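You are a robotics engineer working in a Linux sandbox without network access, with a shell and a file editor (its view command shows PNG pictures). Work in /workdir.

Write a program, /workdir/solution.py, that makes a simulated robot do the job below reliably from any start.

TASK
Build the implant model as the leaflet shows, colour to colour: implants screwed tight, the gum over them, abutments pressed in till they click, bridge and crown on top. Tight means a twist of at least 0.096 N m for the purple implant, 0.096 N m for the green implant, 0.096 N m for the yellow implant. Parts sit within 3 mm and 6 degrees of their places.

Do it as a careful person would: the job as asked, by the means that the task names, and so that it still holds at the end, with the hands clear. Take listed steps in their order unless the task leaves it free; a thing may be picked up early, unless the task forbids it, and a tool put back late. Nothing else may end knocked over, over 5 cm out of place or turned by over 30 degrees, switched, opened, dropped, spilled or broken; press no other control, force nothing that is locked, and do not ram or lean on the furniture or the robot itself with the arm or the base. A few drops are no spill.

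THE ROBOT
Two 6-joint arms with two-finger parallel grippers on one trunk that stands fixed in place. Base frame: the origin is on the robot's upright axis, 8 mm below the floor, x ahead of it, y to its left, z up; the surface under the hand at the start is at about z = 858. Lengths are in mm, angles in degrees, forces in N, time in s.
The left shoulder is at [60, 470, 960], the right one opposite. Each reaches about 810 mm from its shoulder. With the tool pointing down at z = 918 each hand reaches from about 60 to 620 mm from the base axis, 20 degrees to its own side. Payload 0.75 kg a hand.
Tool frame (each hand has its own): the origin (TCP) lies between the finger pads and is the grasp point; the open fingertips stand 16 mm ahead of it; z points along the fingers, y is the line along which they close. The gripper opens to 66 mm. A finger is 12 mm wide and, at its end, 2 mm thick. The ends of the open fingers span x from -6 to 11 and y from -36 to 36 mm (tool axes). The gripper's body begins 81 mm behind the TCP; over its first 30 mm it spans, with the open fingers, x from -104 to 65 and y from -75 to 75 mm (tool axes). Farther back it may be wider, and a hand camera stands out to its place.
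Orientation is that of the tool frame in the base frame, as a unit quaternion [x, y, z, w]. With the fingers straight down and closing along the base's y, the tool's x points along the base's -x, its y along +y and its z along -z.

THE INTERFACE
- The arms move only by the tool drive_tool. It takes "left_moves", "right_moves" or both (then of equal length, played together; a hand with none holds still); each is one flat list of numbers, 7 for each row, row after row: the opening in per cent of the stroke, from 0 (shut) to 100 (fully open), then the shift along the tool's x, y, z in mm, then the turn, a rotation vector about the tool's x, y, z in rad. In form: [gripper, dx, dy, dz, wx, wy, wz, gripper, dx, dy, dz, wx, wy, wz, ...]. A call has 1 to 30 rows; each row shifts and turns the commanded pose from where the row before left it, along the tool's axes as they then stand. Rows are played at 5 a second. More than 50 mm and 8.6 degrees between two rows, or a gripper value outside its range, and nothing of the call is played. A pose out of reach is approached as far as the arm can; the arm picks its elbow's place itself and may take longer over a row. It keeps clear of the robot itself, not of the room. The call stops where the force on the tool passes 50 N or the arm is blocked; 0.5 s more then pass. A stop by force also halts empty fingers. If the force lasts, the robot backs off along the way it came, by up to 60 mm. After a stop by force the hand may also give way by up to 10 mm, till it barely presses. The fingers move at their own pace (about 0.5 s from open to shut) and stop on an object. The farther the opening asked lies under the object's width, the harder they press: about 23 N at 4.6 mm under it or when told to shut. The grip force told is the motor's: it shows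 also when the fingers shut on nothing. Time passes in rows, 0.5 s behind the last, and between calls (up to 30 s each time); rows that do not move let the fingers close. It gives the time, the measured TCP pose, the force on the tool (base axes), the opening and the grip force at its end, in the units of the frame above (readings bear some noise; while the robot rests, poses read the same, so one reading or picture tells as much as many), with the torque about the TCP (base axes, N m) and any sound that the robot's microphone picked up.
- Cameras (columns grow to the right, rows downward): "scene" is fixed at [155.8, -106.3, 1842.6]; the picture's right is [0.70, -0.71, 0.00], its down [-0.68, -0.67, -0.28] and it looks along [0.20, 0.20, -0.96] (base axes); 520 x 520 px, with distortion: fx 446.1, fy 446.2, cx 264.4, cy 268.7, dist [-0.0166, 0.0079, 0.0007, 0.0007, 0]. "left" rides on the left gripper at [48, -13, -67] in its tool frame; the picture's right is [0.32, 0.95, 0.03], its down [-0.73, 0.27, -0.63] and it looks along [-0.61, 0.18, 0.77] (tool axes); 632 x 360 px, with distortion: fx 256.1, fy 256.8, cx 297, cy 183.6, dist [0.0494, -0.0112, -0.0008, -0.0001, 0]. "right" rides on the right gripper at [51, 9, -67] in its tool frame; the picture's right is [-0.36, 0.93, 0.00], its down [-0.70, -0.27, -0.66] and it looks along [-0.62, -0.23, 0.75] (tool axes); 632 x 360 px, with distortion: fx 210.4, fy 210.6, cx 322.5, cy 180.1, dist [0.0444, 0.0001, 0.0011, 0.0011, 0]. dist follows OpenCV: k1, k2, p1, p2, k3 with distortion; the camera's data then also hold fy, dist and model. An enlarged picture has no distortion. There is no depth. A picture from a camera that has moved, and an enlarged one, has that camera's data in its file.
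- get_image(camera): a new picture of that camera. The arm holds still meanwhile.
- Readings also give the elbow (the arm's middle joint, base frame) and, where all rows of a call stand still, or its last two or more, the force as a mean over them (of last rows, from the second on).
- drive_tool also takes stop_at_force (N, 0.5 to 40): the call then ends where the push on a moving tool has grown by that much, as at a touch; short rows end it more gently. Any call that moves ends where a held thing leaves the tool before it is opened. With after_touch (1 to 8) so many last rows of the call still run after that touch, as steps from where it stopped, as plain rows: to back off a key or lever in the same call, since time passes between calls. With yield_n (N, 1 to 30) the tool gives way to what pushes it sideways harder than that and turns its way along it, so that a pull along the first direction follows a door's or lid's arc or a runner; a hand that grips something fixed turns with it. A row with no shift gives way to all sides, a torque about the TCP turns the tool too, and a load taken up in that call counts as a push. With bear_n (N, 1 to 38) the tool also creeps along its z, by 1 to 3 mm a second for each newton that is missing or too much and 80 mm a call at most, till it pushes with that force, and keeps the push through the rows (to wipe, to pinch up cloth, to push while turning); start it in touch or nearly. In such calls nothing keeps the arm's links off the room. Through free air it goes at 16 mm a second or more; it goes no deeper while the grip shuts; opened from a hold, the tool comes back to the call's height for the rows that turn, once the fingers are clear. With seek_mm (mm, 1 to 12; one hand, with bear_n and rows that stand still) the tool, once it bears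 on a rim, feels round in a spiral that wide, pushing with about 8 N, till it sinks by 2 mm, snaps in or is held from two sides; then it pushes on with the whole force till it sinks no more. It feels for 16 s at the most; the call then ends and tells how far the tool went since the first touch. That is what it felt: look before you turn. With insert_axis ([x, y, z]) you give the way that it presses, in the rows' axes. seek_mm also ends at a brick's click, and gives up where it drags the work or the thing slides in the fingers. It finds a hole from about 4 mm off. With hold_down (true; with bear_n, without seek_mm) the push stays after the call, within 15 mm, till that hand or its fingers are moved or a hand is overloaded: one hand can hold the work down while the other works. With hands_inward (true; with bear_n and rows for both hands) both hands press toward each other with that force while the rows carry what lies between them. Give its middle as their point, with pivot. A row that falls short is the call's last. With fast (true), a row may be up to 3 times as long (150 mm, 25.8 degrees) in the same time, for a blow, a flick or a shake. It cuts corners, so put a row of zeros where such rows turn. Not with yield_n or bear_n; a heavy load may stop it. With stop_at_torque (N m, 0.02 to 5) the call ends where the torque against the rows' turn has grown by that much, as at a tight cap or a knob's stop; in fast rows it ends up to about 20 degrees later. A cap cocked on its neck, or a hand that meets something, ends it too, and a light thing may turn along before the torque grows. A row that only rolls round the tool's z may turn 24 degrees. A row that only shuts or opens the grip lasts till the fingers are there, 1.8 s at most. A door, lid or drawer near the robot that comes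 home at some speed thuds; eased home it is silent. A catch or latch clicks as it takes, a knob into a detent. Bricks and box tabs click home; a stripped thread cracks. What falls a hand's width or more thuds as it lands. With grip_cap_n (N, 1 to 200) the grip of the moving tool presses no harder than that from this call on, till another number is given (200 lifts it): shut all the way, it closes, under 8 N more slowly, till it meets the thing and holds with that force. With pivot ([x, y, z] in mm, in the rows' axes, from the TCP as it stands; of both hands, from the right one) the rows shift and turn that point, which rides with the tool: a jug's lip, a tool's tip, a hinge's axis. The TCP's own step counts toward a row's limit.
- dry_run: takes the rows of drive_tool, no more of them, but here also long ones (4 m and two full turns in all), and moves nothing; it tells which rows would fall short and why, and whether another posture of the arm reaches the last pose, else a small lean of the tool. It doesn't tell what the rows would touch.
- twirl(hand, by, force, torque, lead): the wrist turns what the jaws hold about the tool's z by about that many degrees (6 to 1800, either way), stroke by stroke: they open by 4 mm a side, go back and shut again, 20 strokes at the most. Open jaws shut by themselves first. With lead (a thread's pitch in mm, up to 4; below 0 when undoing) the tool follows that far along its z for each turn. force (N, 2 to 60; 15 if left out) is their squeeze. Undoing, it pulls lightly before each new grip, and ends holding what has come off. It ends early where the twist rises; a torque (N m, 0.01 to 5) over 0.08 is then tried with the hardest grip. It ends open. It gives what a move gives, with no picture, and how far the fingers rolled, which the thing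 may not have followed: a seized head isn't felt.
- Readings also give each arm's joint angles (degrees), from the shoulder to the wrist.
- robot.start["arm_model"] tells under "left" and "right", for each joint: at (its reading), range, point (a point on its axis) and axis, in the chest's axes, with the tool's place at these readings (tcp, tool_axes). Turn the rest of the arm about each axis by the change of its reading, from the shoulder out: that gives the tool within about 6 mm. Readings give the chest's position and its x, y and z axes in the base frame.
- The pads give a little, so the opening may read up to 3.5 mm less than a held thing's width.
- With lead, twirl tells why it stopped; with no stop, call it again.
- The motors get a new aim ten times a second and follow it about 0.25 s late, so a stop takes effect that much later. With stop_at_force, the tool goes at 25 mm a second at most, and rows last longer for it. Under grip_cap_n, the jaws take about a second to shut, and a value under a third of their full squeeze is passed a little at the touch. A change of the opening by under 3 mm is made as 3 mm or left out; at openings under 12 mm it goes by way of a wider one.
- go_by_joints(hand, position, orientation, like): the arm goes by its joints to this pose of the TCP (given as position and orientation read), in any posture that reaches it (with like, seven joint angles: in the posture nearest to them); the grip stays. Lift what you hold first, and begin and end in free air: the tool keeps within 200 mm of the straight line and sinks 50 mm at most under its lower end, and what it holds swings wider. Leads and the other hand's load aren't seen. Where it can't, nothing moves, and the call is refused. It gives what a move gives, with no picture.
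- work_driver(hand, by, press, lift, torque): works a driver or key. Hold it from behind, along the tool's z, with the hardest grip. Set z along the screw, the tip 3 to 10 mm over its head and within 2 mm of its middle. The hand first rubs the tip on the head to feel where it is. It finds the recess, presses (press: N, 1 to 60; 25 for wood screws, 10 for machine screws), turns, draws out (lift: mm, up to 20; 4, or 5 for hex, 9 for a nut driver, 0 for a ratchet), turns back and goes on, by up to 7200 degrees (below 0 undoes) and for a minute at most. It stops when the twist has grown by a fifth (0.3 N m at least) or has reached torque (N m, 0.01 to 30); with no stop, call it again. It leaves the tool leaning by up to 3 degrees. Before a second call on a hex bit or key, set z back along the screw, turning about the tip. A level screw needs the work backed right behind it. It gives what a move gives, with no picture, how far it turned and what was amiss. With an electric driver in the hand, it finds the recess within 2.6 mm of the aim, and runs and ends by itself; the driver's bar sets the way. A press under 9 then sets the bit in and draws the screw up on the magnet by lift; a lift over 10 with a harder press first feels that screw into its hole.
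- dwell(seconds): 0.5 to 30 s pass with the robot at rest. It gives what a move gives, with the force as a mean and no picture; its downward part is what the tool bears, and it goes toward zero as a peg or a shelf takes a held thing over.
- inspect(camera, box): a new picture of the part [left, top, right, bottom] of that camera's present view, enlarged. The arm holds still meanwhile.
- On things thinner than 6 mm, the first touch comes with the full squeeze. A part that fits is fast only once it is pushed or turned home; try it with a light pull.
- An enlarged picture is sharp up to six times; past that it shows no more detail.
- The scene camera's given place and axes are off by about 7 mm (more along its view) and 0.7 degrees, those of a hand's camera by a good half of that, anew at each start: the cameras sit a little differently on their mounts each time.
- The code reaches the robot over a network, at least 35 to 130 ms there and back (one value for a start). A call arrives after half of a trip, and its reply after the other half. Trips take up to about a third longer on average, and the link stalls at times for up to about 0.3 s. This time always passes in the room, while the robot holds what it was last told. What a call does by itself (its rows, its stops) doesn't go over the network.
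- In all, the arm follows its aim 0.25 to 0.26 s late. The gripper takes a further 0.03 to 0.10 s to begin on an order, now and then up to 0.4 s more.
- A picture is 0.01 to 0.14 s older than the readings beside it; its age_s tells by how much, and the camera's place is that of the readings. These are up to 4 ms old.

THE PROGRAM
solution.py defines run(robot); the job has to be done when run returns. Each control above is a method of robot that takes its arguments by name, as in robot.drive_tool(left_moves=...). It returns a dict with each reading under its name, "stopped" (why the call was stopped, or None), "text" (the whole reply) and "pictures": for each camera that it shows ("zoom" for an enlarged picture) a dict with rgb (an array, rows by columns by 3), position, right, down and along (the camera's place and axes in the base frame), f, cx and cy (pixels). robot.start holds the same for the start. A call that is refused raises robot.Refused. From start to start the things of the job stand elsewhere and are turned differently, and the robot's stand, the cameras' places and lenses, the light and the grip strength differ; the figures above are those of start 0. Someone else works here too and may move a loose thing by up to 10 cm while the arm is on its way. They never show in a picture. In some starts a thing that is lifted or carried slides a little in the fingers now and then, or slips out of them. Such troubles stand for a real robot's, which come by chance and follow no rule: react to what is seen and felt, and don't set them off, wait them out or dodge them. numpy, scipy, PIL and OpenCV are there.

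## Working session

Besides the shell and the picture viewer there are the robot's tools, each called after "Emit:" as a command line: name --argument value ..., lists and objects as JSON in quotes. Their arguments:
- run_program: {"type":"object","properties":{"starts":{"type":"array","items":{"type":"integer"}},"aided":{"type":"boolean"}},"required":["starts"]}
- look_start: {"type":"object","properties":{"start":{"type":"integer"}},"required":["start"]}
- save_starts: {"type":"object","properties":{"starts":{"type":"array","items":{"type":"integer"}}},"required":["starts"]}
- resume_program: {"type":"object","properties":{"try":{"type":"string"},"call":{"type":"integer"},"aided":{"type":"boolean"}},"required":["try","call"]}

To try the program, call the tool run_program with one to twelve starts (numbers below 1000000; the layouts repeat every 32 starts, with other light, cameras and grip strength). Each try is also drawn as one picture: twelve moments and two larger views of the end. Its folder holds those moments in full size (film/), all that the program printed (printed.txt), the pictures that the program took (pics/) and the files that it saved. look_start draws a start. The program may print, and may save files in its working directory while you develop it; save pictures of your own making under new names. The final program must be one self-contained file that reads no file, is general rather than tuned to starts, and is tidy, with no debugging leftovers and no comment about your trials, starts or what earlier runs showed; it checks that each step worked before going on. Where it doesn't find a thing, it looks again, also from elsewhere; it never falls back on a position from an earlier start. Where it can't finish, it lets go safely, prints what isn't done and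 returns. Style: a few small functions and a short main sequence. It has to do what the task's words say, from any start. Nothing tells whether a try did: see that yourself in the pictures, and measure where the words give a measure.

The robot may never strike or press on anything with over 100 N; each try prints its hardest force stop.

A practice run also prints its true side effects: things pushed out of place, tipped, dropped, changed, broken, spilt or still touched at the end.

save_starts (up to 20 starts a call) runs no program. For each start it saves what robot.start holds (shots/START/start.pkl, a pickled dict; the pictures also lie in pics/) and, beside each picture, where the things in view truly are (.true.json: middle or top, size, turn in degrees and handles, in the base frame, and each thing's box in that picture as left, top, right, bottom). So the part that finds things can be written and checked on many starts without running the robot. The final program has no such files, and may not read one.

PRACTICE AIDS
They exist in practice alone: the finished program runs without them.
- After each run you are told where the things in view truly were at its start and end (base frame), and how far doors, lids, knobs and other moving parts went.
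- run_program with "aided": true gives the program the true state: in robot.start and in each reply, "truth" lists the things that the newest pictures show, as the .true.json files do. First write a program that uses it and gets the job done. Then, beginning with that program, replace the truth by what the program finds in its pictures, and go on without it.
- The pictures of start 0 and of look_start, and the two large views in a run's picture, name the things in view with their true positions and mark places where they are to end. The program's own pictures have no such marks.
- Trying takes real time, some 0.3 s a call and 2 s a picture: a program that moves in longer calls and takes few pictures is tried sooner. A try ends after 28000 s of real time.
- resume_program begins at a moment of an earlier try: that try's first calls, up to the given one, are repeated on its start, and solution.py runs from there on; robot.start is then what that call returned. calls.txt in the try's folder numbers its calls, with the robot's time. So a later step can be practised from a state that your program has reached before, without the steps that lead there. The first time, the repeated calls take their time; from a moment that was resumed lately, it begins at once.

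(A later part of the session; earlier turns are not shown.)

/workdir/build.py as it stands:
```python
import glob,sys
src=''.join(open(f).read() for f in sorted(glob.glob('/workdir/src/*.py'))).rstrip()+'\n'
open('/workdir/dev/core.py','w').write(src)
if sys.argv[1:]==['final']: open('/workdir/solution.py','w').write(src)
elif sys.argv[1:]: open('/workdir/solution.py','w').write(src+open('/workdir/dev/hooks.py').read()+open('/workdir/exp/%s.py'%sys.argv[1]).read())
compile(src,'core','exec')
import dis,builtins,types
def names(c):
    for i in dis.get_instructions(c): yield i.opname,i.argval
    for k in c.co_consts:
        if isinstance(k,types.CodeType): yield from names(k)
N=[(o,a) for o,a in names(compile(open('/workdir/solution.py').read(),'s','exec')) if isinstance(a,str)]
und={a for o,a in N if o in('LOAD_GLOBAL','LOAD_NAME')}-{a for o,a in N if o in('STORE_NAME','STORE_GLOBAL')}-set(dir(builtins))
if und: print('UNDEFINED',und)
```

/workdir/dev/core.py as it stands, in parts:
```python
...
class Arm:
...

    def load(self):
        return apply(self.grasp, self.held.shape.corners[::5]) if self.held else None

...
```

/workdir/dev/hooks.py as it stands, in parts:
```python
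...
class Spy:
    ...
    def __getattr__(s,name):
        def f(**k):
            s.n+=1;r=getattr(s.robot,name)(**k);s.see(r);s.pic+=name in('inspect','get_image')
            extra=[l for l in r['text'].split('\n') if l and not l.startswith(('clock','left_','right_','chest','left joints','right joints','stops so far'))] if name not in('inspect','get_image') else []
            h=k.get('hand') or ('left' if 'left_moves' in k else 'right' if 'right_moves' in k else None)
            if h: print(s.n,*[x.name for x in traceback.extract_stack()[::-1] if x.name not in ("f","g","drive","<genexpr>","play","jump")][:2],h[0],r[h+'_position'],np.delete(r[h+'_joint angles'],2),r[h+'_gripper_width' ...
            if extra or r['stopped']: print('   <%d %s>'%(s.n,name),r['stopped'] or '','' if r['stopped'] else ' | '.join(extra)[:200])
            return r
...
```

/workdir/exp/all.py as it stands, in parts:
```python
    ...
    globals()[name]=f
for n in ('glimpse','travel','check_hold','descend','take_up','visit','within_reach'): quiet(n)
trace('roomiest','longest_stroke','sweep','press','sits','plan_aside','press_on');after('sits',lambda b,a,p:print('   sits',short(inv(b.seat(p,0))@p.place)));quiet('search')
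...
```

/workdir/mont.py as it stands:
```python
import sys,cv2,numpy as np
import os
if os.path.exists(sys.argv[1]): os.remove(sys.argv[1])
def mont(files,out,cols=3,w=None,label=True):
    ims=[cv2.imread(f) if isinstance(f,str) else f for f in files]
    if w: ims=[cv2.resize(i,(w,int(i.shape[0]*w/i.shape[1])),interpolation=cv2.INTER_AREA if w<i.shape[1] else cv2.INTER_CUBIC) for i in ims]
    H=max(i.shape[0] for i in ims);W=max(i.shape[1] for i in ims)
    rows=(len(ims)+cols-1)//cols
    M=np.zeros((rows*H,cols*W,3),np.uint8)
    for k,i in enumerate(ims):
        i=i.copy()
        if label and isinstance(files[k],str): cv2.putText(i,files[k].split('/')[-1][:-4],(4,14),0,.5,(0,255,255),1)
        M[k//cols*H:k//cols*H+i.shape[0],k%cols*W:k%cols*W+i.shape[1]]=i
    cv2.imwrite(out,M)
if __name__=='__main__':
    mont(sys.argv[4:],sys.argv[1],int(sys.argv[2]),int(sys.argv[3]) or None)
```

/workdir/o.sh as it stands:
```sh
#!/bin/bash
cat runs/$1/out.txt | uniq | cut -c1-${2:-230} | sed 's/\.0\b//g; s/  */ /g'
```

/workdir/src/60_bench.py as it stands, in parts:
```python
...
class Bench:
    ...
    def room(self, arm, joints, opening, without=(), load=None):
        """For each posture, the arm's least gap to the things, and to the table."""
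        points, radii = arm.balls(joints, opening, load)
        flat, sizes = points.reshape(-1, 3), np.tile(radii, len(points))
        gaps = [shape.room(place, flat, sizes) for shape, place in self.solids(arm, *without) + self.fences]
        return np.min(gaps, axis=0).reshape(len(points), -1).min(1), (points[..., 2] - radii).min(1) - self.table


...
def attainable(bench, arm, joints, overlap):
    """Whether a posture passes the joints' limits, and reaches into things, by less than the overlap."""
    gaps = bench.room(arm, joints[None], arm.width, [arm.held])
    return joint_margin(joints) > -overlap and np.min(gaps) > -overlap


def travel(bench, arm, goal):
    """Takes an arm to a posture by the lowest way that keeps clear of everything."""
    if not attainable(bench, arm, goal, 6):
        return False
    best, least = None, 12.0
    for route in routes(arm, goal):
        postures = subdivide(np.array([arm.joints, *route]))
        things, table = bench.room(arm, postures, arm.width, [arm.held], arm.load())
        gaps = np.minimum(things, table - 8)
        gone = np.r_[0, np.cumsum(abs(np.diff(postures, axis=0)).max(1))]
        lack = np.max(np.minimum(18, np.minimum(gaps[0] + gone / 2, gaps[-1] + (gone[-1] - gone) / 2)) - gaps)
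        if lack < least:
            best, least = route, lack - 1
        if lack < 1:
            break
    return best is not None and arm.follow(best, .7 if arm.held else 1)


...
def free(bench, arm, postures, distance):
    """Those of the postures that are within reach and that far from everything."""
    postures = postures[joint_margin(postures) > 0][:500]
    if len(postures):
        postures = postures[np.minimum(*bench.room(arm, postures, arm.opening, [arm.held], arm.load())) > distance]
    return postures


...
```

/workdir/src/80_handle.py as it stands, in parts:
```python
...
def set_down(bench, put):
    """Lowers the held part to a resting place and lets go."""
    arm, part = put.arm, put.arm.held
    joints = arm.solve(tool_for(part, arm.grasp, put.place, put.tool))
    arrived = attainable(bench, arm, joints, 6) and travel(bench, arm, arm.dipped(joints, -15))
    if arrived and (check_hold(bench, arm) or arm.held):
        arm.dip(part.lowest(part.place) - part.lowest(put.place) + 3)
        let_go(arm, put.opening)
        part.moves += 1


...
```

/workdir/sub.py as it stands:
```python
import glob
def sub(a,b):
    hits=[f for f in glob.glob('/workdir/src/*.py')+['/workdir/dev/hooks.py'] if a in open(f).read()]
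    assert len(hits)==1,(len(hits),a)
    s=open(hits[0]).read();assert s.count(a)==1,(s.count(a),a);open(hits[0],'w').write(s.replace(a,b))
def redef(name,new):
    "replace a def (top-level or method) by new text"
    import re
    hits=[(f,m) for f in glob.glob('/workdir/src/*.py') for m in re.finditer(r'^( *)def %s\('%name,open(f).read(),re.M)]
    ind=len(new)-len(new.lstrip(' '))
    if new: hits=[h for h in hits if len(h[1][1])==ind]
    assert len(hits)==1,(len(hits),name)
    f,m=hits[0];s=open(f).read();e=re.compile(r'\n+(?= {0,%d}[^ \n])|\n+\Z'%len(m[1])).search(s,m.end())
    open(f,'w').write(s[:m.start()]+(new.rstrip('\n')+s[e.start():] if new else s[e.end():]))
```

```bash
cd /workdir; python - <<'EOF'
from sub import *
sub("attainable(bench, arm, joints, 6) and travel","attainable(bench, arm, joints, 10) and travel")
sub('''    def load(self):
''','''    def spread(self):
        return self.width if self.held else self.opening

    def load(self):
''')
sub("gaps = bench.room(arm, joints[None], arm.width, [arm.held])","gaps = bench.room(arm, joints[None], arm.spread(), [arm.held])")
sub("bench.room(arm, postures, arm.width, [arm.held], arm.load())","bench.room(arm, postures, arm.spread(), [arm.held], arm.load())")
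sub("np.minimum(*bench.room(arm, postures, arm.opening, [arm.held], arm.load()))","np.minimum(*bench.room(arm, postures, arm.spread(), [arm.held], arm.load()))")
sub("'right joints','stops so far'))","'right joints','stops so far','hardest press'))")
EOF
sed -i "s/'visit','within_reach'): quiet/'visit','attainable'): quiet/" exp/all.py
awk 'length>120' src/*.py; python build.py all; python -c "import solution"; cp -r src tmp/src_050
```

```text
(no output)
```

Emit:
run_program --starts '[160,161,163,165,167,169,171,172,176,179,180,181]' --aided true

```text
start 160: the program ran to its end; ended at 1323 s after 821 calls; force stops 0; side effects: none; picture: runs/050_start160/film.png
truly, at the start (base frame, mm): gum mask middle [390.0, -209.0, 865.0], turned -19.0 degrees; single crown middle [539.0, 391.0, 873.0], turned 174.0 degrees; dental bridge middle [458.0, 294.0, 873.0], turned 167.0 degrees; purple implant middle [555.0, 323.0, 868.0], turned 104.0 degrees; green implant middle [457.0, 405.0, 868.0], turned -40.0 degrees; yellow implant middle [517.0, -80.0, 868.0], turned 84.0 degrees; green abutment middle [490.0, -39.0, 867.0], turned 179.0 degrees; yellow abutment middle [546.0, -184.0, 867.0], turned 55.0 degrees; purple abutment middle [511.0, -257.0, 872.0], turned -44.0 degrees; implant stand middle [477.0, 196.0, 880.0], turned 64.0 degrees; jawbone model middle [423.0, 24.0, 885.0], turned -101.0 degrees; abutment stand middle [409.0, -140.0, 867.0], turned -101.0 degrees; implant model leaflet middle [732.0, 86.0, 983.0], turned -86.0 degrees
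truly, at the end (base frame, mm): gum mask middle [415.0, 25.0, 918.0], turned -100.0 degrees; single crown middle [426.0, 83.0, 942.0], turned -101.0 degrees; dental bridge middle [412.0, 6.0, 942.0], turned 79.0 degrees; purple implant middle [419.0, 45.0, 904.0], turned -160.0 degrees; green implant middle [405.0, -32.0, 904.0], turned 166.0 degrees; abutment stand middle [409.0, -140.0, 867.0], turned -101.0 degrees; jawbone model middle [416.0, 25.0, 885.0], turned -101.0 degrees; implant stand middle [477.0, 196.0, 880.0], turned 64.0 degrees
truly, parts that move: end lamp swivel turns from -70 (shut) to 70 (open) degrees: 0 at the start, 0 to 0 on the way, 0 at the end; end lamp lower arm turns from -30 (shut) to 30 (open) degrees: 0 at the start, 0 to 0 on the way, 0 at the end; syringe screw plunger turns from 0 (shut) to 360 (open) degrees: 0 at the start, 0 to 0 on the way, 0 at the end; syringe screw plunger turns from 0 (shut) to 360 (open) degrees: 0 at the start, 0 to 0 on the way, 0 at the end; syringe screw plunger turns from 0 (shut) to 360 (open) degrees: 0 at the start, 0 to 0 on the way, 0 at the end; teaching lamp lower arm turns from -30 (shut) to 30 (open) degrees: 0 at the start, 0 to 0 on the way, 0 at the end; end lamp upper arm turns from -35 (shut) to 35 (open) degrees: 0 at the start, 0 to 0 on the way, 0 at the end; syringe screw plunger turns from 0 (shut) to 360 (open) degrees: 0 at the start, 0 to 0 on the way, 0 at the end
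VERDICT OK False

start 161: the program ran to its end; ended at 1805 s after 1060 calls; force stops 0; side effects: none; picture: runs/050_start161/film.png
truly, at the start (base frame, mm): gum mask middle [354.0, -387.0, 865.0], turned -18.0 degrees; single crown middle [406.0, 127.0, 874.0], turned -45.0 degrees; dental bridge middle [409.0, 293.0, 874.0], turned 14.0 degrees; purple implant middle [271.0, 131.0, 868.0], turned -134.0 degrees; green implant middle [328.0, 120.0, 868.0], turned 175.0 degrees; yellow implant middle [466.0, 163.0, 867.0], turned -36.0 degrees; green abutment middle [378.0, -349.0, 867.0], turned 21.0 degrees; yellow abutment middle [447.0, -67.0, 872.0], turned 8.0 degrees; purple abutment middle [297.0, -370.0, 877.0], turned 164.0 degrees; abutment stand middle [382.0, -305.0, 867.0], turned -93.0 degrees; jawbone model middle [353.0, -148.0, 885.0], turned -92.0 degrees; end lamp lower arm middle [626.0, -268.0, 1135.0], turned to 0.0 degrees (shut -30.0, open 30.0); teaching lamp lower arm middle [671.0, 526.0, 1119.0], turned to 0.0 degrees (shut -30.0, open 30.0); teaching lamp swivel middle [618.0, 504.0, 903.0], turned to -0.0 degrees (shut -70.0, open 70.0); end lamp swivel middle [594.0, -289.0, 903.0], turned to 0.0 degrees (shut -70.0, open 70.0); syringe screw plunger middle [739.0, 437.0, 948.0], turned to -0.0 degrees (shut 0.0, open 360.0)
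truly, at the end (base frame, mm): gum mask middle [351.0, -150.0, 920.0], turned -93.0 degrees; single crown middle [354.0, -89.0, 945.0], turned -92.0 degrees; dental bridge middle [349.0, -170.0, 945.0], turned -93.0 degrees; yellow implant middle [354.0, -89.0, 905.0], turned -162.0 degrees; jawbone model middle [351.0, -149.0, 885.0], turned -93.0 degrees; implant stand middle [372.0, 24.0, 875.0], turned -89.0 degrees; abutment stand middle [382.0, -305.0, 867.0], turned -93.0 degrees
truly, parts that move: end lamp lower arm turns from -30 (shut) to 30 (open) degrees: 0 at the start, 0 to 0 on the way, 0 at the end; teaching lamp lower arm turns from -30 (shut) to 30 (open) degrees: 0 at the start, 0 to 0 on the way, 0 at the end; teaching lamp swivel turns from -70 (shut) to 70 (open) degrees: -0 at the start, -0 to -0 on the way, -0 at the end; end lamp swivel turns from -70 (shut) to 70 (open) degrees: 0 at the start, 0 to 0 on the way, 0 at the end; syringe screw plunger turns from 0 (shut) to 360 (open) degrees: -0 at the start, -0 to -0 on the way, -0 at the end; end lamp upper arm turns from -35 (shut) to 35 (open) degrees: 0 at the start, 0 to 0 on the way, 0 at the end; syringe screw plunger turns from 0 (shut) to 360 (open) degrees: -0 at the start, -0 to -0 on the way, -0 at the end; syringe screw plunger turns from 0 (shut) to 360 (open) degrees: 0 at the start, 0 to 0 on the way, 0 at the end
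VERDICT OK False

start 163: the program ran to its end; ended at 1615 s after 973 calls; force stops 0; side effects: none; picture: runs/050_start163/film.png
truly, at the start (base frame, mm): gum mask middle [463.0, -271.0, 861.0], turned 5.0 degrees; single crown middle [481.0, 75.0, 870.0], turned -143.0 degrees; dental bridge middle [316.0, 306.0, 870.0], turned 81.0 degrees; purple implant middle [434.0, 275.0, 864.0], turned 22.0 degrees; green implant middle [475.0, 215.0, 865.0], turned 34.0 degrees; yellow implant middle [333.0, 126.0, 881.0], turned -67.0 degrees; green abutment middle [321.0, -158.0, 863.0], turned 148.0 degrees; yellow abutment middle [456.0, -66.0, 864.0], turned -56.0 degrees; purple abutment middle [502.0, -180.0, 868.0], turned -175.0 degrees; implant stand middle [383.0, 138.0, 871.0], turned -79.0 degrees; abutment stand middle [427.0, -177.0, 864.0], turned -65.0 degrees; jawbone model middle [387.0, -13.0, 881.0], turned -84.0 degrees; end lamp lower arm middle [674.0, -94.0, 1132.0], turned to 0.0 degrees (shut -30.0, open 30.0); implant model leaflet middle [632.0, 167.0, 983.0], turned -78.0 degrees; end lamp swivel middle [646.0, -119.0, 900.0], turned to 0.0 degrees (shut -70.0, open 70.0)
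truly, at the end (base frame, mm): 
truly, parts that move: end lamp lower arm turns from -30 (shut) to 30 (open) degrees: 0 at the start, 0 to 0 on the way, 0 at the end; end lamp swivel turns from -70 (shut) to 70 (open) degrees: 0 at the start, 0 to 0 on the way, 0 at the end; syringe screw plunger turns from 0 (shut) to 360 (open) degrees: -0 at the start, -0 to -0 on the way, -0 at the end; teaching lamp swivel turns from -70 (shut) to 70 (open) degrees: -0 at the start, -0 to -0 on the way, -0 at the end
VERDICT 4 False

start 165: the program ran to its end; ended at 1530 s after 969 calls; force stops 0; side effects: none; picture: runs/050_start165/film.png
truly, at the start (base frame, mm): gum mask middle [509.0, -274.0, 860.0], turned 13.0 degrees; single crown middle [460.0, 287.0, 869.0], turned 103.0 degrees; dental bridge middle [398.0, 211.0, 869.0], turned -5.0 degrees; purple implant middle [395.0, 72.0, 863.0], turned -80.0 degrees; green implant middle [353.0, 283.0, 864.0], turned 143.0 degrees; yellow implant middle [453.0, 355.0, 863.0], turned -17.0 degrees; green abutment middle [392.0, -288.0, 862.0], turned 110.0 degrees; yellow abutment middle [489.0, -217.0, 862.0], turned -29.0 degrees; purple abutment middle [600.0, -89.0, 867.0], turned 84.0 degrees; implant stand middle [406.0, 129.0, 870.0], turned -75.0 degrees; jawbone model middle [451.0, -35.0, 880.0], turned -80.0 degrees; abutment stand middle [496.0, -177.0, 863.0], turned -73.0 degrees; implant model leaflet middle [662.0, 147.0, 978.0], turned -88.0 degrees; end lamp lower arm middle [741.0, -99.0, 1131.0], turned to 0.0 degrees (shut -30.0, open 30.0); end lamp swivel middle [715.0, -126.0, 899.0], turned to 0.0 degrees (shut -70.0, open 70.0)
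truly, at the end (base frame, mm): gum mask middle [431.0, -27.0, 914.0], turned -77.0 degrees; single crown middle [418.0, 31.0, 938.0], turned 103.0 degrees; dental bridge middle [436.0, -46.0, 938.0], turned -77.0 degrees; purple implant middle [427.0, -7.0, 899.0], turned 54.0 degrees; green implant middle [445.0, -84.0, 899.0], turned 113.0 degrees; green abutment middle [445.0, -84.0, 925.0], turned 137.0 degrees; purple abutment middle [427.0, -7.0, 925.0], turned -17.0 degrees; implant stand middle [418.0, 151.0, 870.0], turned -88.0 degrees; jawbone model middle [432.0, -26.0, 880.0], turned -77.0 degrees
truly, parts that move: end lamp lower arm turns from -30 (shut) to 30 (open) degrees: 0 at the start, 0 to 0 on the way, 0 at the end; end lamp swivel turns from -70 (shut) to 70 (open) degrees: 0 at the start, 0 to 0 on the way, 0 at the end; teaching lamp swivel turns from -70 (shut) to 70 (open) degrees: -0 at the start, -0 to -0 on the way, -0 at the end; syringe screw plunger turns from 0 (shut) to 360 (open) degrees: -0 at the start, -0 to -0 on the way, -0 at the end; syringe screw plunger turns from 0 (shut) to 360 (open) degrees: 0 at the start, 0 to 0 on the way, 0 at the end; syringe screw plunger turns from 0 (shut) to 360 (open) degrees: -0 at the start, -0 to -0 on the way, -0 at the end; syringe screw plunger turns from 0 (shut) to 360 (open) degrees: -0 at the start, -0 to -0 on the way, -0 at the end
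VERDICT OK False

start 167: the program ran to its end; ended at 1521 s after 994 calls; force stops 0; side effects: none; picture: runs/050_start167/film.png
truly, at the start (base frame, mm): gum mask middle [405.0, -295.0, 859.0], turned -2.0 degrees; single crown middle [432.0, 319.0, 868.0], turned 17.0 degrees; dental bridge middle [492.0, 195.0, 868.0], turned 1.0 degrees; purple implant middle [332.0, 37.0, 862.0], turned -143.0 degrees; green implant middle [529.0, 284.0, 863.0], turned -81.0 degrees; yellow implant middle [534.0, -65.0, 862.0], turned 14.0 degrees; green abutment middle [467.0, -251.0, 867.0], turned -126.0 degrees; yellow abutment middle [480.0, 21.0, 867.0], turned 161.0 degrees; purple abutment middle [506.0, -265.0, 861.0], turned -149.0 degrees; abutment stand middle [406.0, -190.0, 862.0], turned -91.0 degrees; jawbone model middle [413.0, -46.0, 879.0], turned -93.0 degrees; implant stand middle [445.0, 124.0, 875.0], turned -168.0 degrees; end lamp lower arm middle [681.0, -174.0, 1130.0], turned to 0.0 degrees (shut -30.0, open 30.0); end lamp swivel middle [649.0, -194.0, 898.0], turned to 0.0 degrees (shut -70.0, open 70.0); implant model leaflet middle [676.0, 72.0, 982.0], turned -95.0 degrees
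truly, at the end (base frame, mm): gum mask middle [411.0, -47.0, 913.0], turned -93.0 degrees; single crown middle [413.0, 13.0, 938.0], turned -92.0 degrees; dental bridge middle [410.0, -66.0, 938.0], turned -93.0 degrees; purple implant middle [412.0, -26.0, 899.0], turned -59.0 degrees; green implant middle [408.0, -105.0, 899.0], turned -108.0 degrees; green abutment middle [408.0, -105.0, 925.0], turned -108.0 degrees; yellow abutment middle [414.0, 13.0, 925.0], turned -83.0 degrees; abutment stand middle [406.0, -190.0, 862.0], turned -91.0 degrees; jawbone model middle [411.0, -46.0, 879.0], turned -93.0 degrees; implant stand middle [445.0, 124.0, 875.0], turned -168.0 degrees
truly, parts that move: end lamp lower arm turns from -30 (shut) to 30 (open) degrees: 0 at the start, 0 to 0 on the way, 0 at the end; end lamp swivel turns from -70 (shut) to 70 (open) degrees: 0 at the start, 0 to 0 on the way, 0 at the end; syringe screw plunger turns from 0 (shut) to 360 (open) degrees: 0 at the start, 0 to 0 on the way, 0 at the end; syringe screw plunger turns from 0 (shut) to 360 (open) degrees: 0 at the start, 0 to 0 on the way, 0 at the end; syringe screw plunger turns from 0 (shut) to 360 (open) degrees: 0 at the start, 0 to 0 on the way, 0 at the end; syringe screw plunger turns from 0 (shut) to 360 (open) degrees: -0 at the start, -0 to -0 on the way, -0 at the end; teaching lamp lower arm turns from -30 (shut) to 30 (open) degrees: 0 at the start, 0 to 0 on the way, 0 at the end
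VERDICT OK False

start 169: the program ran to its end; ended at 1720 s after 964 calls; force stops 0; side effects: none; picture: runs/050_start169/film.png
truly, at the start (base frame, mm): gum mask middle [376.0, -290.0, 855.0], turned -8.0 degrees; single crown middle [501.0, 162.0, 863.0], turned 143.0 degrees; dental bridge middle [506.0, 310.0, 863.0], turned 151.0 degrees; purple implant middle [449.0, 228.0, 858.0], turned -64.0 degrees; green implant middle [523.0, -98.0, 858.0], turned 46.0 degrees; yellow implant middle [383.0, 78.0, 858.0], turned -142.0 degrees; green abutment middle [538.0, 24.0, 857.0], turned -169.0 degrees; yellow abutment middle [344.0, -102.0, 862.0], turned -86.0 degrees; purple abutment middle [316.0, -281.0, 860.0], turned 118.0 degrees; abutment stand middle [412.0, -224.0, 871.0], turned -137.0 degrees; jawbone model middle [429.0, -60.0, 875.0], turned -101.0 degrees; implant stand middle [476.0, 99.0, 865.0], turned -101.0 degrees; end lamp lower arm middle [678.0, -223.0, 1125.0], turned to 0.0 degrees (shut -30.0, open 30.0); end lamp swivel middle [644.0, -238.0, 893.0], turned to 0.0 degrees (shut -70.0, open 70.0)
truly, at the end (base frame, mm): gum mask middle [416.0, -68.0, 909.0], turned -100.0 degrees; single crown middle [426.0, -9.0, 934.0], turned 81.0 degrees; dental bridge middle [413.0, -88.0, 934.0], turned -99.0 degrees; purple implant middle [419.0, -48.0, 895.0], turned 163.0 degrees; yellow implant middle [426.0, -9.0, 895.0], turned -83.0 degrees; green abutment middle [406.0, -128.0, 922.0], turned 128.0 degrees; yellow abutment middle [426.0, -9.0, 922.0], turned 95.0 degrees; purple abutment middle [419.0, -48.0, 922.0], turned 44.0 degrees; abutment stand middle [412.0, -224.0, 871.0], turned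 -137.0 degrees; jawbone model middle [416.0, -68.0, 875.0], turned -99.0 degrees; implant stand middle [463.0, 121.0, 865.0], turned -101.0 degrees
truly, parts that move: end lamp lower arm turns from -30 (shut) to 30 (open) degrees: 0 at the start, 0 to 0 on the way, 0 at the end; end lamp swivel turns from -70 (shut) to 70 (open) degrees: 0 at the start, 0 to 0 on the way, 0 at the end; syringe screw plunger turns from 0 (shut) to 360 (open) degrees: 0 at the start, 0 to 0 on the way, 0 at the end; syringe screw plunger turns from 0 (shut) to 360 (open) degrees: 0 at the start, 0 to 0 on the way, 0 at the end; syringe screw plunger turns from 0 (shut) to 360 (open) degrees: -0 at the start, -0 to -0 on the way, -0 at the end; syringe screw plunger turns from 0 (shut) to 360 (open) degrees: -0 at the start, -0 to -0 on the way, -0 at the end; teaching lamp swivel turns from -70 (shut) to 70 (open) degrees: -0 at the start, -0 to -0 on the way, -0 at the end; teaching lamp lower arm turns from -30 (shut) to 30 (open) degrees: 0 at the start, 0 to 0 on the way, 0 at the end
VERDICT OK False

start 171: the program ran to its end; ended at 1290 s after 778 calls; force stops 0; side effects: none; picture: runs/050_start171/film.png
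truly, at the start (base frame, mm): gum mask middle [485.0, -407.0, 859.0], turned 156.0 degrees; single crown middle [521.0, -121.0, 867.0], turned -72.0 degrees; dental bridge middle [470.0, 304.0, 867.0], turned 17.0 degrees; purple implant middle [440.0, 107.0, 861.0], turned -136.0 degrees; green implant middle [333.0, -142.0, 862.0], turned -103.0 degrees; yellow implant middle [479.0, 193.0, 861.0], turned 140.0 degrees; green abutment middle [379.0, -370.0, 860.0], turned -65.0 degrees; yellow abutment middle [530.0, -301.0, 860.0], turned -107.0 degrees; purple abutment middle [532.0, -215.0, 861.0], turned 91.0 degrees; abutment stand middle [434.0, -298.0, 874.0], turned -43.0 degrees; jawbone model middle [427.0, -126.0, 878.0], turned -96.0 degrees; end lamp lower arm middle [690.0, -267.0, 1129.0], turned to 0.0 degrees (shut -30.0, open 30.0); implant stand middle [458.0, 29.0, 874.0], turned -157.0 degrees
truly, at the end (base frame, mm): gum mask middle [420.0, -128.0, 911.0], turned -99.0 degrees; single crown middle [429.0, -70.0, 936.0], turned -99.0 degrees; dental bridge middle [417.0, -147.0, 936.0], turned -99.0 degrees; purple implant middle [423.0, -109.0, 897.0], turned 137.0 degrees; yellow implant middle [429.0, -70.0, 897.0], turned -169.0 degrees; jawbone model middle [420.0, -128.0, 878.0], turned -99.0 degrees; abutment stand middle [434.0, -298.0, 874.0], turned -43.0 degrees; implant stand middle [458.0, 29.0, 874.0], turned -157.0 degrees
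truly, parts that move: end lamp lower arm turns from -30 (shut) to 30 (open) degrees: 0 at the start, 0 to 0 on the way, 0 at the end; end lamp swivel turns from -70 (shut) to 70 (open) degrees: 0 at the start, 0 to 0 on the way, 0 at the end; syringe screw plunger turns from 0 (shut) to 360 (open) degrees: 0 at the start, 0 to 0 on the way, 0 at the end; syringe screw plunger turns from 0 (shut) to 360 (open) degrees: 0 at the start, 0 to 0 on the way, 0 at the end; end lamp upper arm turns from -35 (shut) to 35 (open) degrees: 0 at the start, 0 to 0 on the way, 0 at the end; teaching lamp swivel turns from -70 (shut) to 70 (open) degrees: -0 at the start, -0 to -0 on the way, -0 at the end; syringe screw plunger turns from 0 (shut) to 360 (open) degrees: 0 at the start, 0 to 0 on the way, 0 at the end
VERDICT OK False

start 172: the program ran to its end; ended at 1448 s after 917 calls; force stops 0; side effects: none; picture: runs/050_start172/film.png
truly, at the start (base frame, mm): gum mask middle [433.0, -254.0, 852.0], turned -12.0 degrees; single crown middle [390.0, 350.0, 861.0], turned -116.0 degrees; dental bridge middle [470.0, 235.0, 861.0], turned 176.0 degrees; purple implant middle [361.0, 270.0, 855.0], turned -143.0 degrees; green implant middle [508.0, 345.0, 856.0], turned -154.0 degrees; yellow implant middle [354.0, 134.0, 855.0], turned -145.0 degrees; green abutment middle [555.0, -235.0, 854.0], turned -69.0 degrees; yellow abutment middle [524.0, -216.0, 854.0], turned -67.0 degrees; purple abutment middle [537.0, -63.0, 860.0], turned -47.0 degrees; implant stand middle [454.0, 164.0, 862.0], turned -97.0 degrees; jawbone model middle [424.0, -15.0, 873.0], turned -93.0 degrees; abutment stand middle [434.0, -175.0, 855.0], turned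 -90.0 degrees
truly, at the end (base frame, mm): gum mask middle [419.0, -14.0, 908.0], turned -92.0 degrees; single crown middle [421.0, 48.0, 933.0], turned -92.0 degrees; dental bridge middle [418.0, -34.0, 933.0], turned -92.0 degrees; purple implant middle [420.0, 7.0, 893.0], turned -140.0 degrees; green implant middle [416.0, -75.0, 893.0], turned 155.0 degrees; yellow implant middle [422.0, 48.0, 893.0], turned -114.0 degrees; abutment stand middle [420.0, -167.0, 855.0], turned -90.0 degrees; jawbone model middle [419.0, -14.0, 873.0], turned -93.0 degrees; implant stand middle [454.0, 165.0, 862.0], turned -98.0 degrees
truly, parts that move: end lamp swivel turns from -70 (shut) to 70 (open) degrees: 0 at the start, 0 to 0 on the way, 0 at the end; end lamp lower arm turns from -30 (shut) to 30 (open) degrees: 0 at the start, 0 to 0 on the way, 0 at the end; syringe screw plunger turns from 0 (shut) to 360 (open) degrees: 0 at the start, 0 to 0 on the way, 0 at the end; syringe screw plunger turns from 0 (shut) to 360 (open) degrees: 0 at the start, 0 to 0 on the way, 0 at the end; syringe screw plunger turns from 0 (shut) to 360 (open) degrees: 0 at the start, 0 to 0 on the way, 0 at the end; teaching lamp swivel turns from -70 (shut) to 70 (open) degrees: -0 at the start, -0 to -0 on the way, -0 at the end
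VERDICT OK False

start 176: the program ran to its end; ended at 1298 s after 768 calls; force stops 0; side effects: none; picture: runs/050_start176/film.png
truly, at the start (base frame, mm): gum mask middle [459.0, -318.0, 853.0], turned -16.0 degrees; single crown middle [465.0, 366.0, 861.0], turned -122.0 degrees; dental bridge middle [347.0, 178.0, 861.0], turned -10.0 degrees; purple implant middle [415.0, 107.0, 872.0], turned 17.0 degrees; green implant middle [487.0, 231.0, 856.0], turned 165.0 degrees; yellow implant middle [391.0, 274.0, 855.0], turned -42.0 degrees; green abutment middle [449.0, -170.0, 855.0], turned 94.0 degrees; yellow abutment middle [514.0, -251.0, 855.0], turned 87.0 degrees; purple abutment middle [446.0, -148.0, 855.0], turned 150.0 degrees; implant stand middle [416.0, 107.0, 863.0], turned -90.0 degrees; jawbone model middle [369.0, -63.0, 873.0], turned -97.0 degrees; abutment stand middle [369.0, -227.0, 855.0], turned -93.0 degrees; implant model leaflet middle [622.0, 32.0, 969.0], turned -93.0 degrees; end lamp lower arm middle [632.0, -186.0, 1123.0], turned to 0.0 degrees (shut -30.0, open 30.0); end lamp swivel middle [600.0, -206.0, 891.0], turned to 0.0 degrees (shut -70.0, open 70.0)
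truly, at the end (base frame, mm): gum mask middle [360.0, -60.0, 907.0], turned -102.0 degrees; single crown middle [372.0, -1.0, 932.0], turned -101.0 degrees; dental bridge middle [357.0, -78.0, 932.0], turned -101.0 degrees; purple implant middle [365.0, -40.0, 892.0], turned -128.0 degrees; green implant middle [349.0, -118.0, 892.0], turned -137.0 degrees; yellow implant middle [373.0, -1.0, 892.0], turned 154.0 degrees; yellow abutment middle [373.0, -1.0, 919.0], turned 100.0 degrees; abutment stand middle [369.0, -227.0, 855.0], turned -93.0 degrees; jawbone model middle [361.0, -59.0, 873.0], turned -101.0 degrees; implant stand middle [416.0, 107.0, 863.0], turned -90.0 degrees
truly, parts that move: end lamp lower arm turns from -30 (shut) to 30 (open) degrees: 0 at the start, 0 to 0 on the way, 0 at the end; end lamp swivel turns from -70 (shut) to 70 (open) degrees: 0 at the start, 0 to 0 on the way, 0 at the end; syringe screw plunger turns from 0 (shut) to 360 (open) degrees: -0 at the start, -0 to -0 on the way, -0 at the end; syringe screw plunger turns from 0 (shut) to 360 (open) degrees: 0 at the start, 0 to 0 on the way, 0 at the end; teaching lamp lower arm turns from -30 (shut) to 30 (open) degrees: 0 at the start, 0 to 0 on the way, 0 at the end; syringe screw plunger turns from 0 (shut) to 360 (open) degrees: -0 at the start, -0 to -0 on the way, -0 at the end; syringe screw plunger turns from 0 (shut) to 360 (open) degrees: 0 at the start, 0 to 0 on the way, 0 at the end; end lamp upper arm turns from -35 (shut) to 35 (open) degrees: 0 at the start, 0 to 0 on the way, 0 at the end
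VERDICT OK False

start 179: the program ran to its end; ended at 1425 s after 852 calls; force stops 0; side effects: none; picture: runs/050_start179/film.png
truly, at the start (base frame, mm): gum mask middle [438.0, -301.0, 855.0], turned 18.0 degrees; single crown middle [433.0, 378.0, 864.0], turned -140.0 degrees; dental bridge middle [440.0, 245.0, 864.0], turned -141.0 degrees; purple implant middle [306.0, 296.0, 858.0], turned -121.0 degrees; green implant middle [527.0, 51.0, 858.0], turned 28.0 degrees; yellow implant middle [352.0, 369.0, 858.0], turned -124.0 degrees; green abutment middle [420.0, -309.0, 868.0], turned 28.0 degrees; yellow abutment middle [605.0, -129.0, 862.0], turned 54.0 degrees; purple abutment middle [563.0, -306.0, 857.0], turned -151.0 degrees; jawbone model middle [420.0, -27.0, 875.0], turned -85.0 degrees; implant stand middle [414.0, 145.0, 865.0], turned -101.0 degrees; abutment stand middle [460.0, -185.0, 857.0], turned -81.0 degrees; end lamp lower arm middle [706.0, -98.0, 1125.0], turned to 0.0 degrees (shut -30.0, open 30.0); implant model leaflet middle [653.0, 193.0, 971.0], turned -82.0 degrees; end lamp swivel middle [678.0, -124.0, 894.0], turned to 0.0 degrees (shut -70.0, open 70.0)
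truly, at the end (base frame, mm): gum mask middle [418.0, -25.0, 909.0], turned -85.0 degrees; single crown middle [412.0, 34.0, 934.0], turned 95.0 degrees; dental bridge middle [419.0, -45.0, 934.0], turned 95.0 degrees; purple implant middle [415.0, -5.0, 895.0], turned -143.0 degrees; green implant middle [423.0, -85.0, 895.0], turned 36.0 degrees; yellow implant middle [412.0, 34.0, 895.0], turned 3.0 degrees; green abutment middle [423.0, -85.0, 921.0], turned 159.0 degrees; yellow abutment middle [412.0, 34.0, 921.0], turned 50.0 degrees; implant stand middle [414.0, 145.0, 865.0], turned -101.0 degrees; jawbone model middle [417.0, -25.0, 875.0], turned -85.0 degrees; abutment stand middle [460.0, -185.0, 857.0], turned -81.0 degrees
truly, parts that move: end lamp lower arm turns from -30 (shut) to 30 (open) degrees: 0 at the start, 0 to 0 on the way, 0 at the end; end lamp swivel turns from -70 (shut) to 70 (open) degrees: 0 at the start, 0 to 0 on the way, 0 at the end; teaching lamp swivel turns from -70 (shut) to 70 (open) degrees: -0 at the start, -0 to -0 on the way, -0 at the end; syringe screw plunger turns from 0 (shut) to 360 (open) degrees: 0 at the start, 0 to 0 on the way, 0 at the end; syringe screw plunger turns from 0 (shut) to 360 (open) degrees: 0 at the start, 0 to 0 on the way, 0 at the end; syringe screw plunger turns from 0 (shut) to 360 (open) degrees: 0 at the start, 0 to 0 on the way, 0 at the end; syringe screw plunger turns from 0 (shut) to 360 (open) degrees: 0 at the start, 0 to 0 on the way, 0 at the end; syringe screw plunger turns from 0 (shut) to 360 (open) degrees: 0 at the start, 0 to 0 on the way, 0 at the end
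VERDICT OK False

start 180: the program ran to its end; ended at 1650 s after 1077 calls; force stops 0; side effects: none; picture: runs/050_start180/film.png
truly, at the start (base frame, mm): gum mask middle [508.0, -283.0, 863.0], turned 11.0 degrees; single crown middle [306.0, 334.0, 872.0], turned 52.0 degrees; dental bridge middle [411.0, 238.0, 872.0], turned 7.0 degrees; purple implant middle [490.0, 78.0, 867.0], turned -134.0 degrees; green implant middle [426.0, 384.0, 867.0], turned -141.0 degrees; yellow implant middle [496.0, 37.0, 866.0], turned 117.0 degrees; green abutment middle [416.0, -229.0, 866.0], turned -52.0 degrees; yellow abutment middle [518.0, -179.0, 866.0], turned 148.0 degrees; purple abutment middle [573.0, -275.0, 870.0], turned 121.0 degrees; abutment stand middle [419.0, -191.0, 866.0], turned -87.0 degrees; implant stand middle [421.0, 133.0, 874.0], turned -87.0 degrees; jawbone model middle [419.0, -36.0, 884.0], turned -84.0 degrees; end lamp lower arm middle [705.0, -120.0, 1133.0], turned to 0.0 degrees (shut -30.0, open 30.0); end lamp swivel middle [676.0, -145.0, 902.0], turned to 0.0 degrees (shut -70.0, open 70.0); implant model leaflet middle [677.0, 106.0, 985.0], turned -95.0 degrees
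truly, at the end (base frame, mm): gum mask middle [414.0, -36.0, 920.0], turned -83.0 degrees; single crown middle [407.0, 27.0, 947.0], turned -83.0 degrees; dental bridge middle [417.0, -56.0, 947.0], turned -83.0 degrees; purple implant middle [412.0, -15.0, 905.0], turned 30.0 degrees; green implant middle [422.0, -98.0, 905.0], turned -25.0 degrees; yellow implant middle [407.0, 27.0, 905.0], turned 6.0 degrees; green abutment middle [422.0, -98.0, 933.0], turned -100.0 degrees; implant stand middle [409.0, 142.0, 874.0], turned -87.0 degrees; abutment stand middle [408.0, -172.0, 866.0], turned -87.0 degrees; jawbone model middle [415.0, -36.0, 884.0], turned -83.0 degrees
truly, parts that move: end lamp lower arm turns from -30 (shut) to 30 (open) degrees: 0 at the start, 0 to 0 on the way, 0 at the end; end lamp swivel turns from -70 (shut) to 70 (open) degrees: 0 at the start, 0 to 0 on the way, 0 at the end; teaching lamp lower arm turns from -30 (shut) to 30 (open) degrees: 0 at the start, 0 to 0 on the way, 0 at the end; syringe screw plunger turns from 0 (shut) to 360 (open) degrees: 0 at the start, 0 to 0 on the way, 0 at the end; syringe screw plunger turns from 0 (shut) to 360 (open) degrees: 0 at the start, 0 to 0 on the way, 0 at the end; syringe screw plunger turns from 0 (shut) to 360 (open) degrees: 0 at the start, 0 to 0 on the way, 0 at the end; syringe screw plunger turns from 0 (shut) to 360 (open) degrees: -0 at the start, -0 to -0 on the way, -0 at the end; syringe screw plunger turns from 0 (shut) to 360 (open) degrees: 0 at the start, 0 to 0 on the way, 0 at the end
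VERDICT OK False

start 181: the program ran to its end; ended at 1395 s after 873 calls; force stops 0; side effects: none; picture: runs/050_start181/film.png
truly, at the start (base frame, mm): gum mask middle [372.0, -344.0, 857.0], turned 6.0 degrees; single crown middle [636.0, 252.0, 866.0], turned -11.0 degrees; dental bridge middle [538.0, 179.0, 866.0], turned 65.0 degrees; purple implant middle [396.0, 152.0, 860.0], turned -115.0 degrees; green implant middle [507.0, 307.0, 861.0], turned -82.0 degrees; yellow implant middle [531.0, -3.0, 860.0], turned 56.0 degrees; green abutment middle [496.0, -178.0, 859.0], turned -104.0 degrees; yellow abutment middle [357.0, -19.0, 860.0], turned 36.0 degrees; purple abutment middle [508.0, -310.0, 865.0], turned -136.0 degrees; abutment stand middle [394.0, -257.0, 860.0], turned -85.0 degrees; jawbone model middle [414.0, -84.0, 878.0], turned -104.0 degrees; implant stand middle [457.0, 81.0, 874.0], turned -21.0 degrees; end lamp lower arm middle [660.0, -251.0, 1127.0], turned to 0.0 degrees (shut -30.0, open 30.0); end lamp swivel middle [625.0, -266.0, 896.0], turned to 0.0 degrees (shut -70.0, open 70.0); implant model leaflet middle [688.0, -20.0, 980.0], turned -107.0 degrees
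truly, at the end (base frame, mm): gum mask middle [414.0, -83.0, 914.0], turned -104.0 degrees; single crown middle [430.0, -22.0, 939.0], turned -97.0 degrees; dental bridge middle [409.0, -102.0, 939.0], turned 75.0 degrees; purple implant middle [419.0, -62.0, 898.0], turned -159.0 degrees; yellow implant middle [430.0, -22.0, 898.0], turned 176.0 degrees; yellow abutment middle [430.0, -22.0, 926.0], turned -79.0 degrees; abutment stand middle [394.0, -257.0, 860.0], turned -85.0 degrees; jawbone model middle [414.0, -82.0, 878.0], turned -105.0 degrees; implant stand middle [457.0, 81.0, 874.0], turned -21.0 degrees
truly, parts that move: end lamp lower arm turns from -30 (shut) to 30 (open) degrees: 0 at the start, 0 to 0 on the way, 0 at the end; end lamp swivel turns from -70 (shut) to 70 (open) degrees: 0 at the start, 0 to 0 on the way, 0 at the end; teaching lamp lower arm turns from -30 (shut) to 30 (open) degrees: 0 at the start, 0 to 0 on the way, 0 at the end; syringe screw plunger turns from 0 (shut) to 360 (open) degrees: -0 at the start, -0 to -0 on the way, -0 at the end; syringe screw plunger turns from 0 (shut) to 360 (open) degrees: -0 at the start, -0 to -0 on the way, -0 at the end; teaching lamp swivel turns from -70 (shut) to 70 (open) degrees: -0 at the start, -0 to -0 on the way, -0 at the end; syringe screw plunger turns from 0 (shut) to 360 (open) degrees: -0 at the start, -0 to -0 on the way, -0 at the end
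VERDICT OK False
```

```bash
cd /workdir; python - <<'EOF'
import glob,re,collections
D=collections.defaultdict(list)
for f in sorted(glob.glob('runs/0[45]*/out.txt')):
    for n,t,y in re.findall(r'  V (gum|bridge|crown) \[.*\] (\S+) (\S+)',open(f).read()):
        y=(float(y)+90)%180-90;D[n].append(round(y))
        if 2.5<abs(y)<20: print(f,n,t,y)
for n in D: print(n,sorted(collections.Counter(D[n]).items()))
EOF
./o.sh 050_start181 200 | sed -n '/mount(crown)/,$p' | head -24; awk '$1>=853' runs/050_start181/moves.txt | cut -c1-150; ./o.sh 050_start163 200 | tail -12; ls runs/050_start181/fits | tail -7
```

```text
runs/041_start104/out.txt bridge 0 13.0
runs/041_start109/out.txt bridge 0 -9.0
runs/050_start163/out.txt bridge 0 -15.0
runs/050_start181/out.txt crown 0 8.0
gum [(-86, 1), (-1, 7), (0, 47), (1, 8), (74, 2), (81, 1)]
bridge [(-88, 2), (-74, 1), (-15, 1), (-9, 1), (-1, 6), (0, 50), (1, 2), (13, 1), (72, 1), (87, 1)]
crown [(-59, 1), (-46, 1), (-36, 1), (-35, 2), (-25, 1), (-2, 2), (-1, 8), (0, 31), (1, 15), (8, 1), (47, 1), (59, 1), (64, 1)]
[814 1306s] mount(crown)
 = crown [629.4 252.2 851.5] t0.3/58 h-13.1 | err [-6.7 -1.3 -7.9] true [636, 252, 866] 0 -11
SNAPSHOT 819
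 [819] plan [629.4 252.2 851.5] t0.3/58 h-13.1 (<-1 left [629. 252. 874.] t30 o51 w37> <-2.7 left [429. -20. 948.] t30 o45 w37>) GOAL 0.4s
 [821] plan [632.2 255.8 850.1] t0.4/60 h-12.2 (<1 left [632. 256. 873.] t30 o51 w37> <-2.7 left [429. -20. 948.] t30 o45 w37>) GOAL 0.6s
 [829] grasp [12.1 0.5 18.8] t145.5/-180 h180 36.1
 [829 1328s] insert(crown <-2.7 left [429. -20. 948.] t30 o45 w37>)
 [833] grasp [12.3 0.6 19.5] t149.5/-180 h180 36.1
 [843 1347s] press(left crown 6 6) -> True
 pressed 6 843 tool [429.4 -20.6 960.6] t149.7/-104 h75 lag [-0. -2. -0.3 -0.4 -0. 0. ] w 36.1 F [10.8, -11.6, 2.4] [0.17, 0.11, -0.1] [-1.6 0.9 29.8] t0.2/-40 h-0.1
 [843 1347s] roomiest(left crown) -> 56.75
 insert -> True
 [846] low score sits 0.36
 [848 1356s] glimpse(left crown) -> False
 [850 1359s] glimpse(left crown) -> False
 [852 1363s] sits(left crown) -> False
 sits [-5.7 -8.2 26.4] t0.2/-40 h-0.2
 [864 1384s] press_on(crown 15) -> None
 [868 1391s] sits(left crown) -> True
 sits [-2.7 -3.9 17.9] t0.9/-25 h1
 V gum [1. 0.3 0.5] 0 1
 V bridge [-0.1 0.3 -0.1] 0 -180
 V crown [ 0. -0.1 -0.1] 0 8
 V yellow implant [ 0. -0.1 -0.2] 0 -79
853 follow travel l [86.6, 173.0, 1076.1] [ 85.6 -12.  100.1  -1.   91.1   2.8] 57.1 F [2.0, -0.5, -7.9] [-0.19, -0.14, -0.03]
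854 park press_on l [86.4, 173.3, 1076.5] [ 85.6 -12.1 100.1  -1.   91.2   2.8] 57.1 F [0.3, 2.5, -4.6] [0.1, -0.09, -0.02]
855 follow travel r [430.2, -23.7, 995.5] [49.8 41.3 40.   1.4 87.  -3.9] 0.0 F [-14.1, -15.2, -5.5] [-0.3, 0.19, -0.03]
856 nudge settle r [431.4, -22.1, 988.9] [49.8 42.3 39.5  1.4 86.9 -3.9] 0.0 F [-4.2, -4.0, 0.7] [-0.24, 0.08, -0.01]
857 follow dip r [431.3, -21.7, 973.0] [49.9 43.6 39.9  1.5 86.7 -3.9] 0.0 F [-11.4, -14.2, -0.1] [0.25, -0.25, -0.03]
858 push press_on r [431.4, -21.5, 972.9] [49.9 43.7 39.8  1.5 86.7 -3.9] 0.0 F [-6.4, -6.8, 7.8] [0.25, -0.14, 0.01]
859 push press_on r [431.3, -21.7, 973.0] [49.9 43.9 39.4  1.5 87.1 -3.9] 0.0 F [-9.7, -12.1, 6.0] [0.26, -0.19, 0.01]
860 push press_on r [431.3, -21.7, 972.9] [49.9 43.7 39.9  1.5 86.7 -3.9] 0.0 F [11.9, 13.7, 22.7] [-0.28, 0.21, -0.01]
861 push press_on r [431.4, -21.7, 972.9] [49.9 43.7 39.9  1.5 86.8 -3.9] 0.0 F [0.0, -0.3, 17.6] [0.22, -0.27, 0.01]
862 push press_on r [431.3, -21.8, 972.9] [49.9 43.6 39.9  1.5 86.7 -3.9] 0.0 F [7.2, 9.6, 23.9] [-0.02, 0.01, 0.0]
863 ease press_on r [430.9, -22.2, 973.3] [49.8 43.7 39.6  1.6 87.2 -3.9] 0.0 F [-7.8, -9.5, -5.5] [0.23, -0.16, 0.01]
864 follow dip r [429.3, -24.1, 1004.9] [49.8 40.7 39.4  1.7 87.6 -3.9] 0.0 F [-2.9, -3.5, -6.2] [0.21, -0.27, -0.01]
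865 follow travel r [83.7, -177.5, 1077.8] [ 84.6 -11.9  99.7   1.1  93.   -3.8] 0.0 F [2.0, 8.8, 4.0] [0.35, 0.01, -0.02]
866 park secure r [83.6, -177.7, 1077.9] [ 84.5 -12.   99.7   1.3  93.   -3.8] 0.0 F [-0.8, -0.2, -0.2] [0.08, -0.08, -0.04]
867 follow travel l [319.5, 38.1, 1028.3] [ 72.8   8.6 100.2 -55.3  47.1 -33. ] 65.9 F [-2.8, 6.3, 1.2] [0.13, 0.08, 0.27]
869 follow travel l [86.1, 172.5, 1076.2] [ 85.6 -12.  100.1  -0.9  91.2   2.9] 65.9 F [1.4, -1.2, -7.5] [-0.22, -0.1, -0.04]
870 park run l [85.8, 172.7, 1076.2] [ 85.6 -12.  100.1  -0.9  91.2   2.9] 65.9 F [-0.2, 2.1, -3.7] [0.07, -0.08, 0.04]
 sits [-0.1 -0.3 16. ] t0.5/14 h-179.5
 V gum [ 1. -0.1 0.2] 0 0
 V bridge [-344.4 -37.3 -69.2] 0 165
 V crown [-18.6 102.7 -69.2] 0 -59
 V yellow implant [-0.3 -0.8 -0.2] 0 90
 V yellow abutment [-0.3 -0.8 0.5] 0 158
 V purple implant [ 0.6 -0. -0.2] 0 -41
 V purple abutment [197.8 96.9 -58.5] 180 -91
 V green implant [ 0.2 -0.2 -0.2] 0 -108
 V green abutment [ 78.2 -80.8 -63.5] 103 -128
VERDICT ['bridge', 'crown', 'purple abutment', 'green abutment'] False
real 2090.4219284057617
0848_crown.pkl
0850_crown.jpg
0850_crown.pkl
0852_crown.jpg
0852_crown.pkl
0868_crown.jpg
0868_crown.pkl
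```

```bash
cd /workdir; R=runs/050_start181/fits; ls $R | grep '^08[2-6]' | grep jpg | tr '\n' ' '; awk '$1>=830 && $1<853' runs/050_start181/moves.txt | cut -c1-150; python mont.py tmp/m.png 3 420 $R/0833_crown.jpg $R/0846_crown.jpg $R/0848_crown.jpg $R/0850_crown.jpg $R/0852_crown.jpg $R/0868_crown.jpg $(ls runs/050_start163/fits/*crown.jpg | tail -1) $R/0831_jaw.jpg $R/0821_crown.jpg
```

```text
0821_crown.jpg 0829_crown.jpg 0831_jaw.jpg 0833_crown.jpg 0846_crown.jpg 0848_crown.jpg 0850_crown.jpg 0852_crown.jpg 0868_crown.jpg 830 follow travel l [428.0, -22.2, 991.7] [ 44.7  39.9  49.4  29.   70.3 -62.5] 36.1 F [-15.7, 15.6, -5.7] [-0.08, -0.23, 0.15]
832 follow travel l [427.7, -23.5, 991.1] [ 44.7  40.6  48.4  29.3  71.  -63.1] 36.1 F [-16.9, 16.3, -5.1] [-0.06, -0.2, 0.1]
834 follow insert l [426.9, -25.4, 966.1] [ 45.8  44.9  43.4  25.3  74.8 -59.5] 36.1 F [-17.3, 18.7, -6.0] [-0.17, -0.12, 0.06]
835 nudge settle l [428.7, -27.2, 969.6] [ 45.8  45.1  42.7  25.3  74.8 -59.5] 36.1 F [10.9, -11.9, 3.5] [0.16, 0.14, -0.06]
836 nudge settle l [427.3, -25.6, 965.9] [ 45.8  45.   43.3  25.2  74.9 -59.5] 36.1 F [16.9, -16.2, 1.3] [0.06, -0.06, 0.01]
837 nudge settle l [427.0, -25.3, 966.0] [ 45.8  44.9  43.5  25.3  74.9 -59.6] 36.1 F [-8.2, 7.3, -5.6] [0.02, -0.02, 0.04]
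838 nudge settle l [428.1, -27.0, 968.7] [ 45.8  44.9  43.1  25.5  74.5 -59.7] 36.1 F [12.4, -14.1, 2.5] [0.27, 0.14, -0.08]
839 nudge settle l [427.3, -26.4, 966.5] [ 45.8  44.9  43.5  25.5  74.5 -60. ] 36.1 F [5.4, -5.7, -1.0] [-0.16, -0.13, 0.14]
840 follow dip l [427.5, -26.2, 959.3] [ 45.8  45.6  43.5  25.4  74.6 -60.1] 36.1 F [-12.8, 15.9, 5.2] [0.18, 0.04, -0.01]
841 push press l [427.6, -26.0, 959.1] [ 45.7  45.7  43.3  25.6  74.8 -60. ] 36.1 F [-13.5, 15.6, 6.9] [-0.05, -0.17, 0.1]
842 push press l [428.0, -25.9, 958.5] [ 45.6  45.7  43.4  25.7  74.7 -60. ] 36.1 F [9.4, -7.4, 18.9] [0.36, 0.13, -0.12]
843 ease press l [428.5, -25.1, 958.6] [ 45.6  45.8  43.2  25.4  74.9 -59.9] 36.1 F [10.8, -11.6, 2.4] [0.17, 0.11, -0.1]
844 grip let_go l [428.4, -24.7, 958.4] [ 45.6  45.8  43.2  25.3  75.  -59.9] 57.1 F [-6.4, 6.3, -5.5] [-0.26, -0.1, 0.07]
845 follow dip l [427.2, -23.5, 998.4] [ 45.6  42.1  42.9  25.2  75.4 -59.9] 57.1 F [-0.6, 1.5, -6.0] [-0.1, -0.22, 0.07]
847 follow travel l [349.7, 26.0, 1019.1] [  68.3    9.5  109.5  -90.5   31.8 -131. ] 57.1 F [0.5, -0.8, 3.5] [0.05, -0.2, 0.2]
849 follow travel l [307.4, 9.0, 958.3] [  75.3   16.4  112.8  -99.6   38.3 -114.5] 57.1 F [1.6, -2.3, 5.1] [0.01, 0.25, -0.14]
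851 follow travel l [320.1, 36.6, 1026.9] [ 72.8   8.8 100.4 -56.   46.7 -32.7] 57.1 F [-0.5, -0.7, -8.2] [-0.11, -0.05, -0.2]
```

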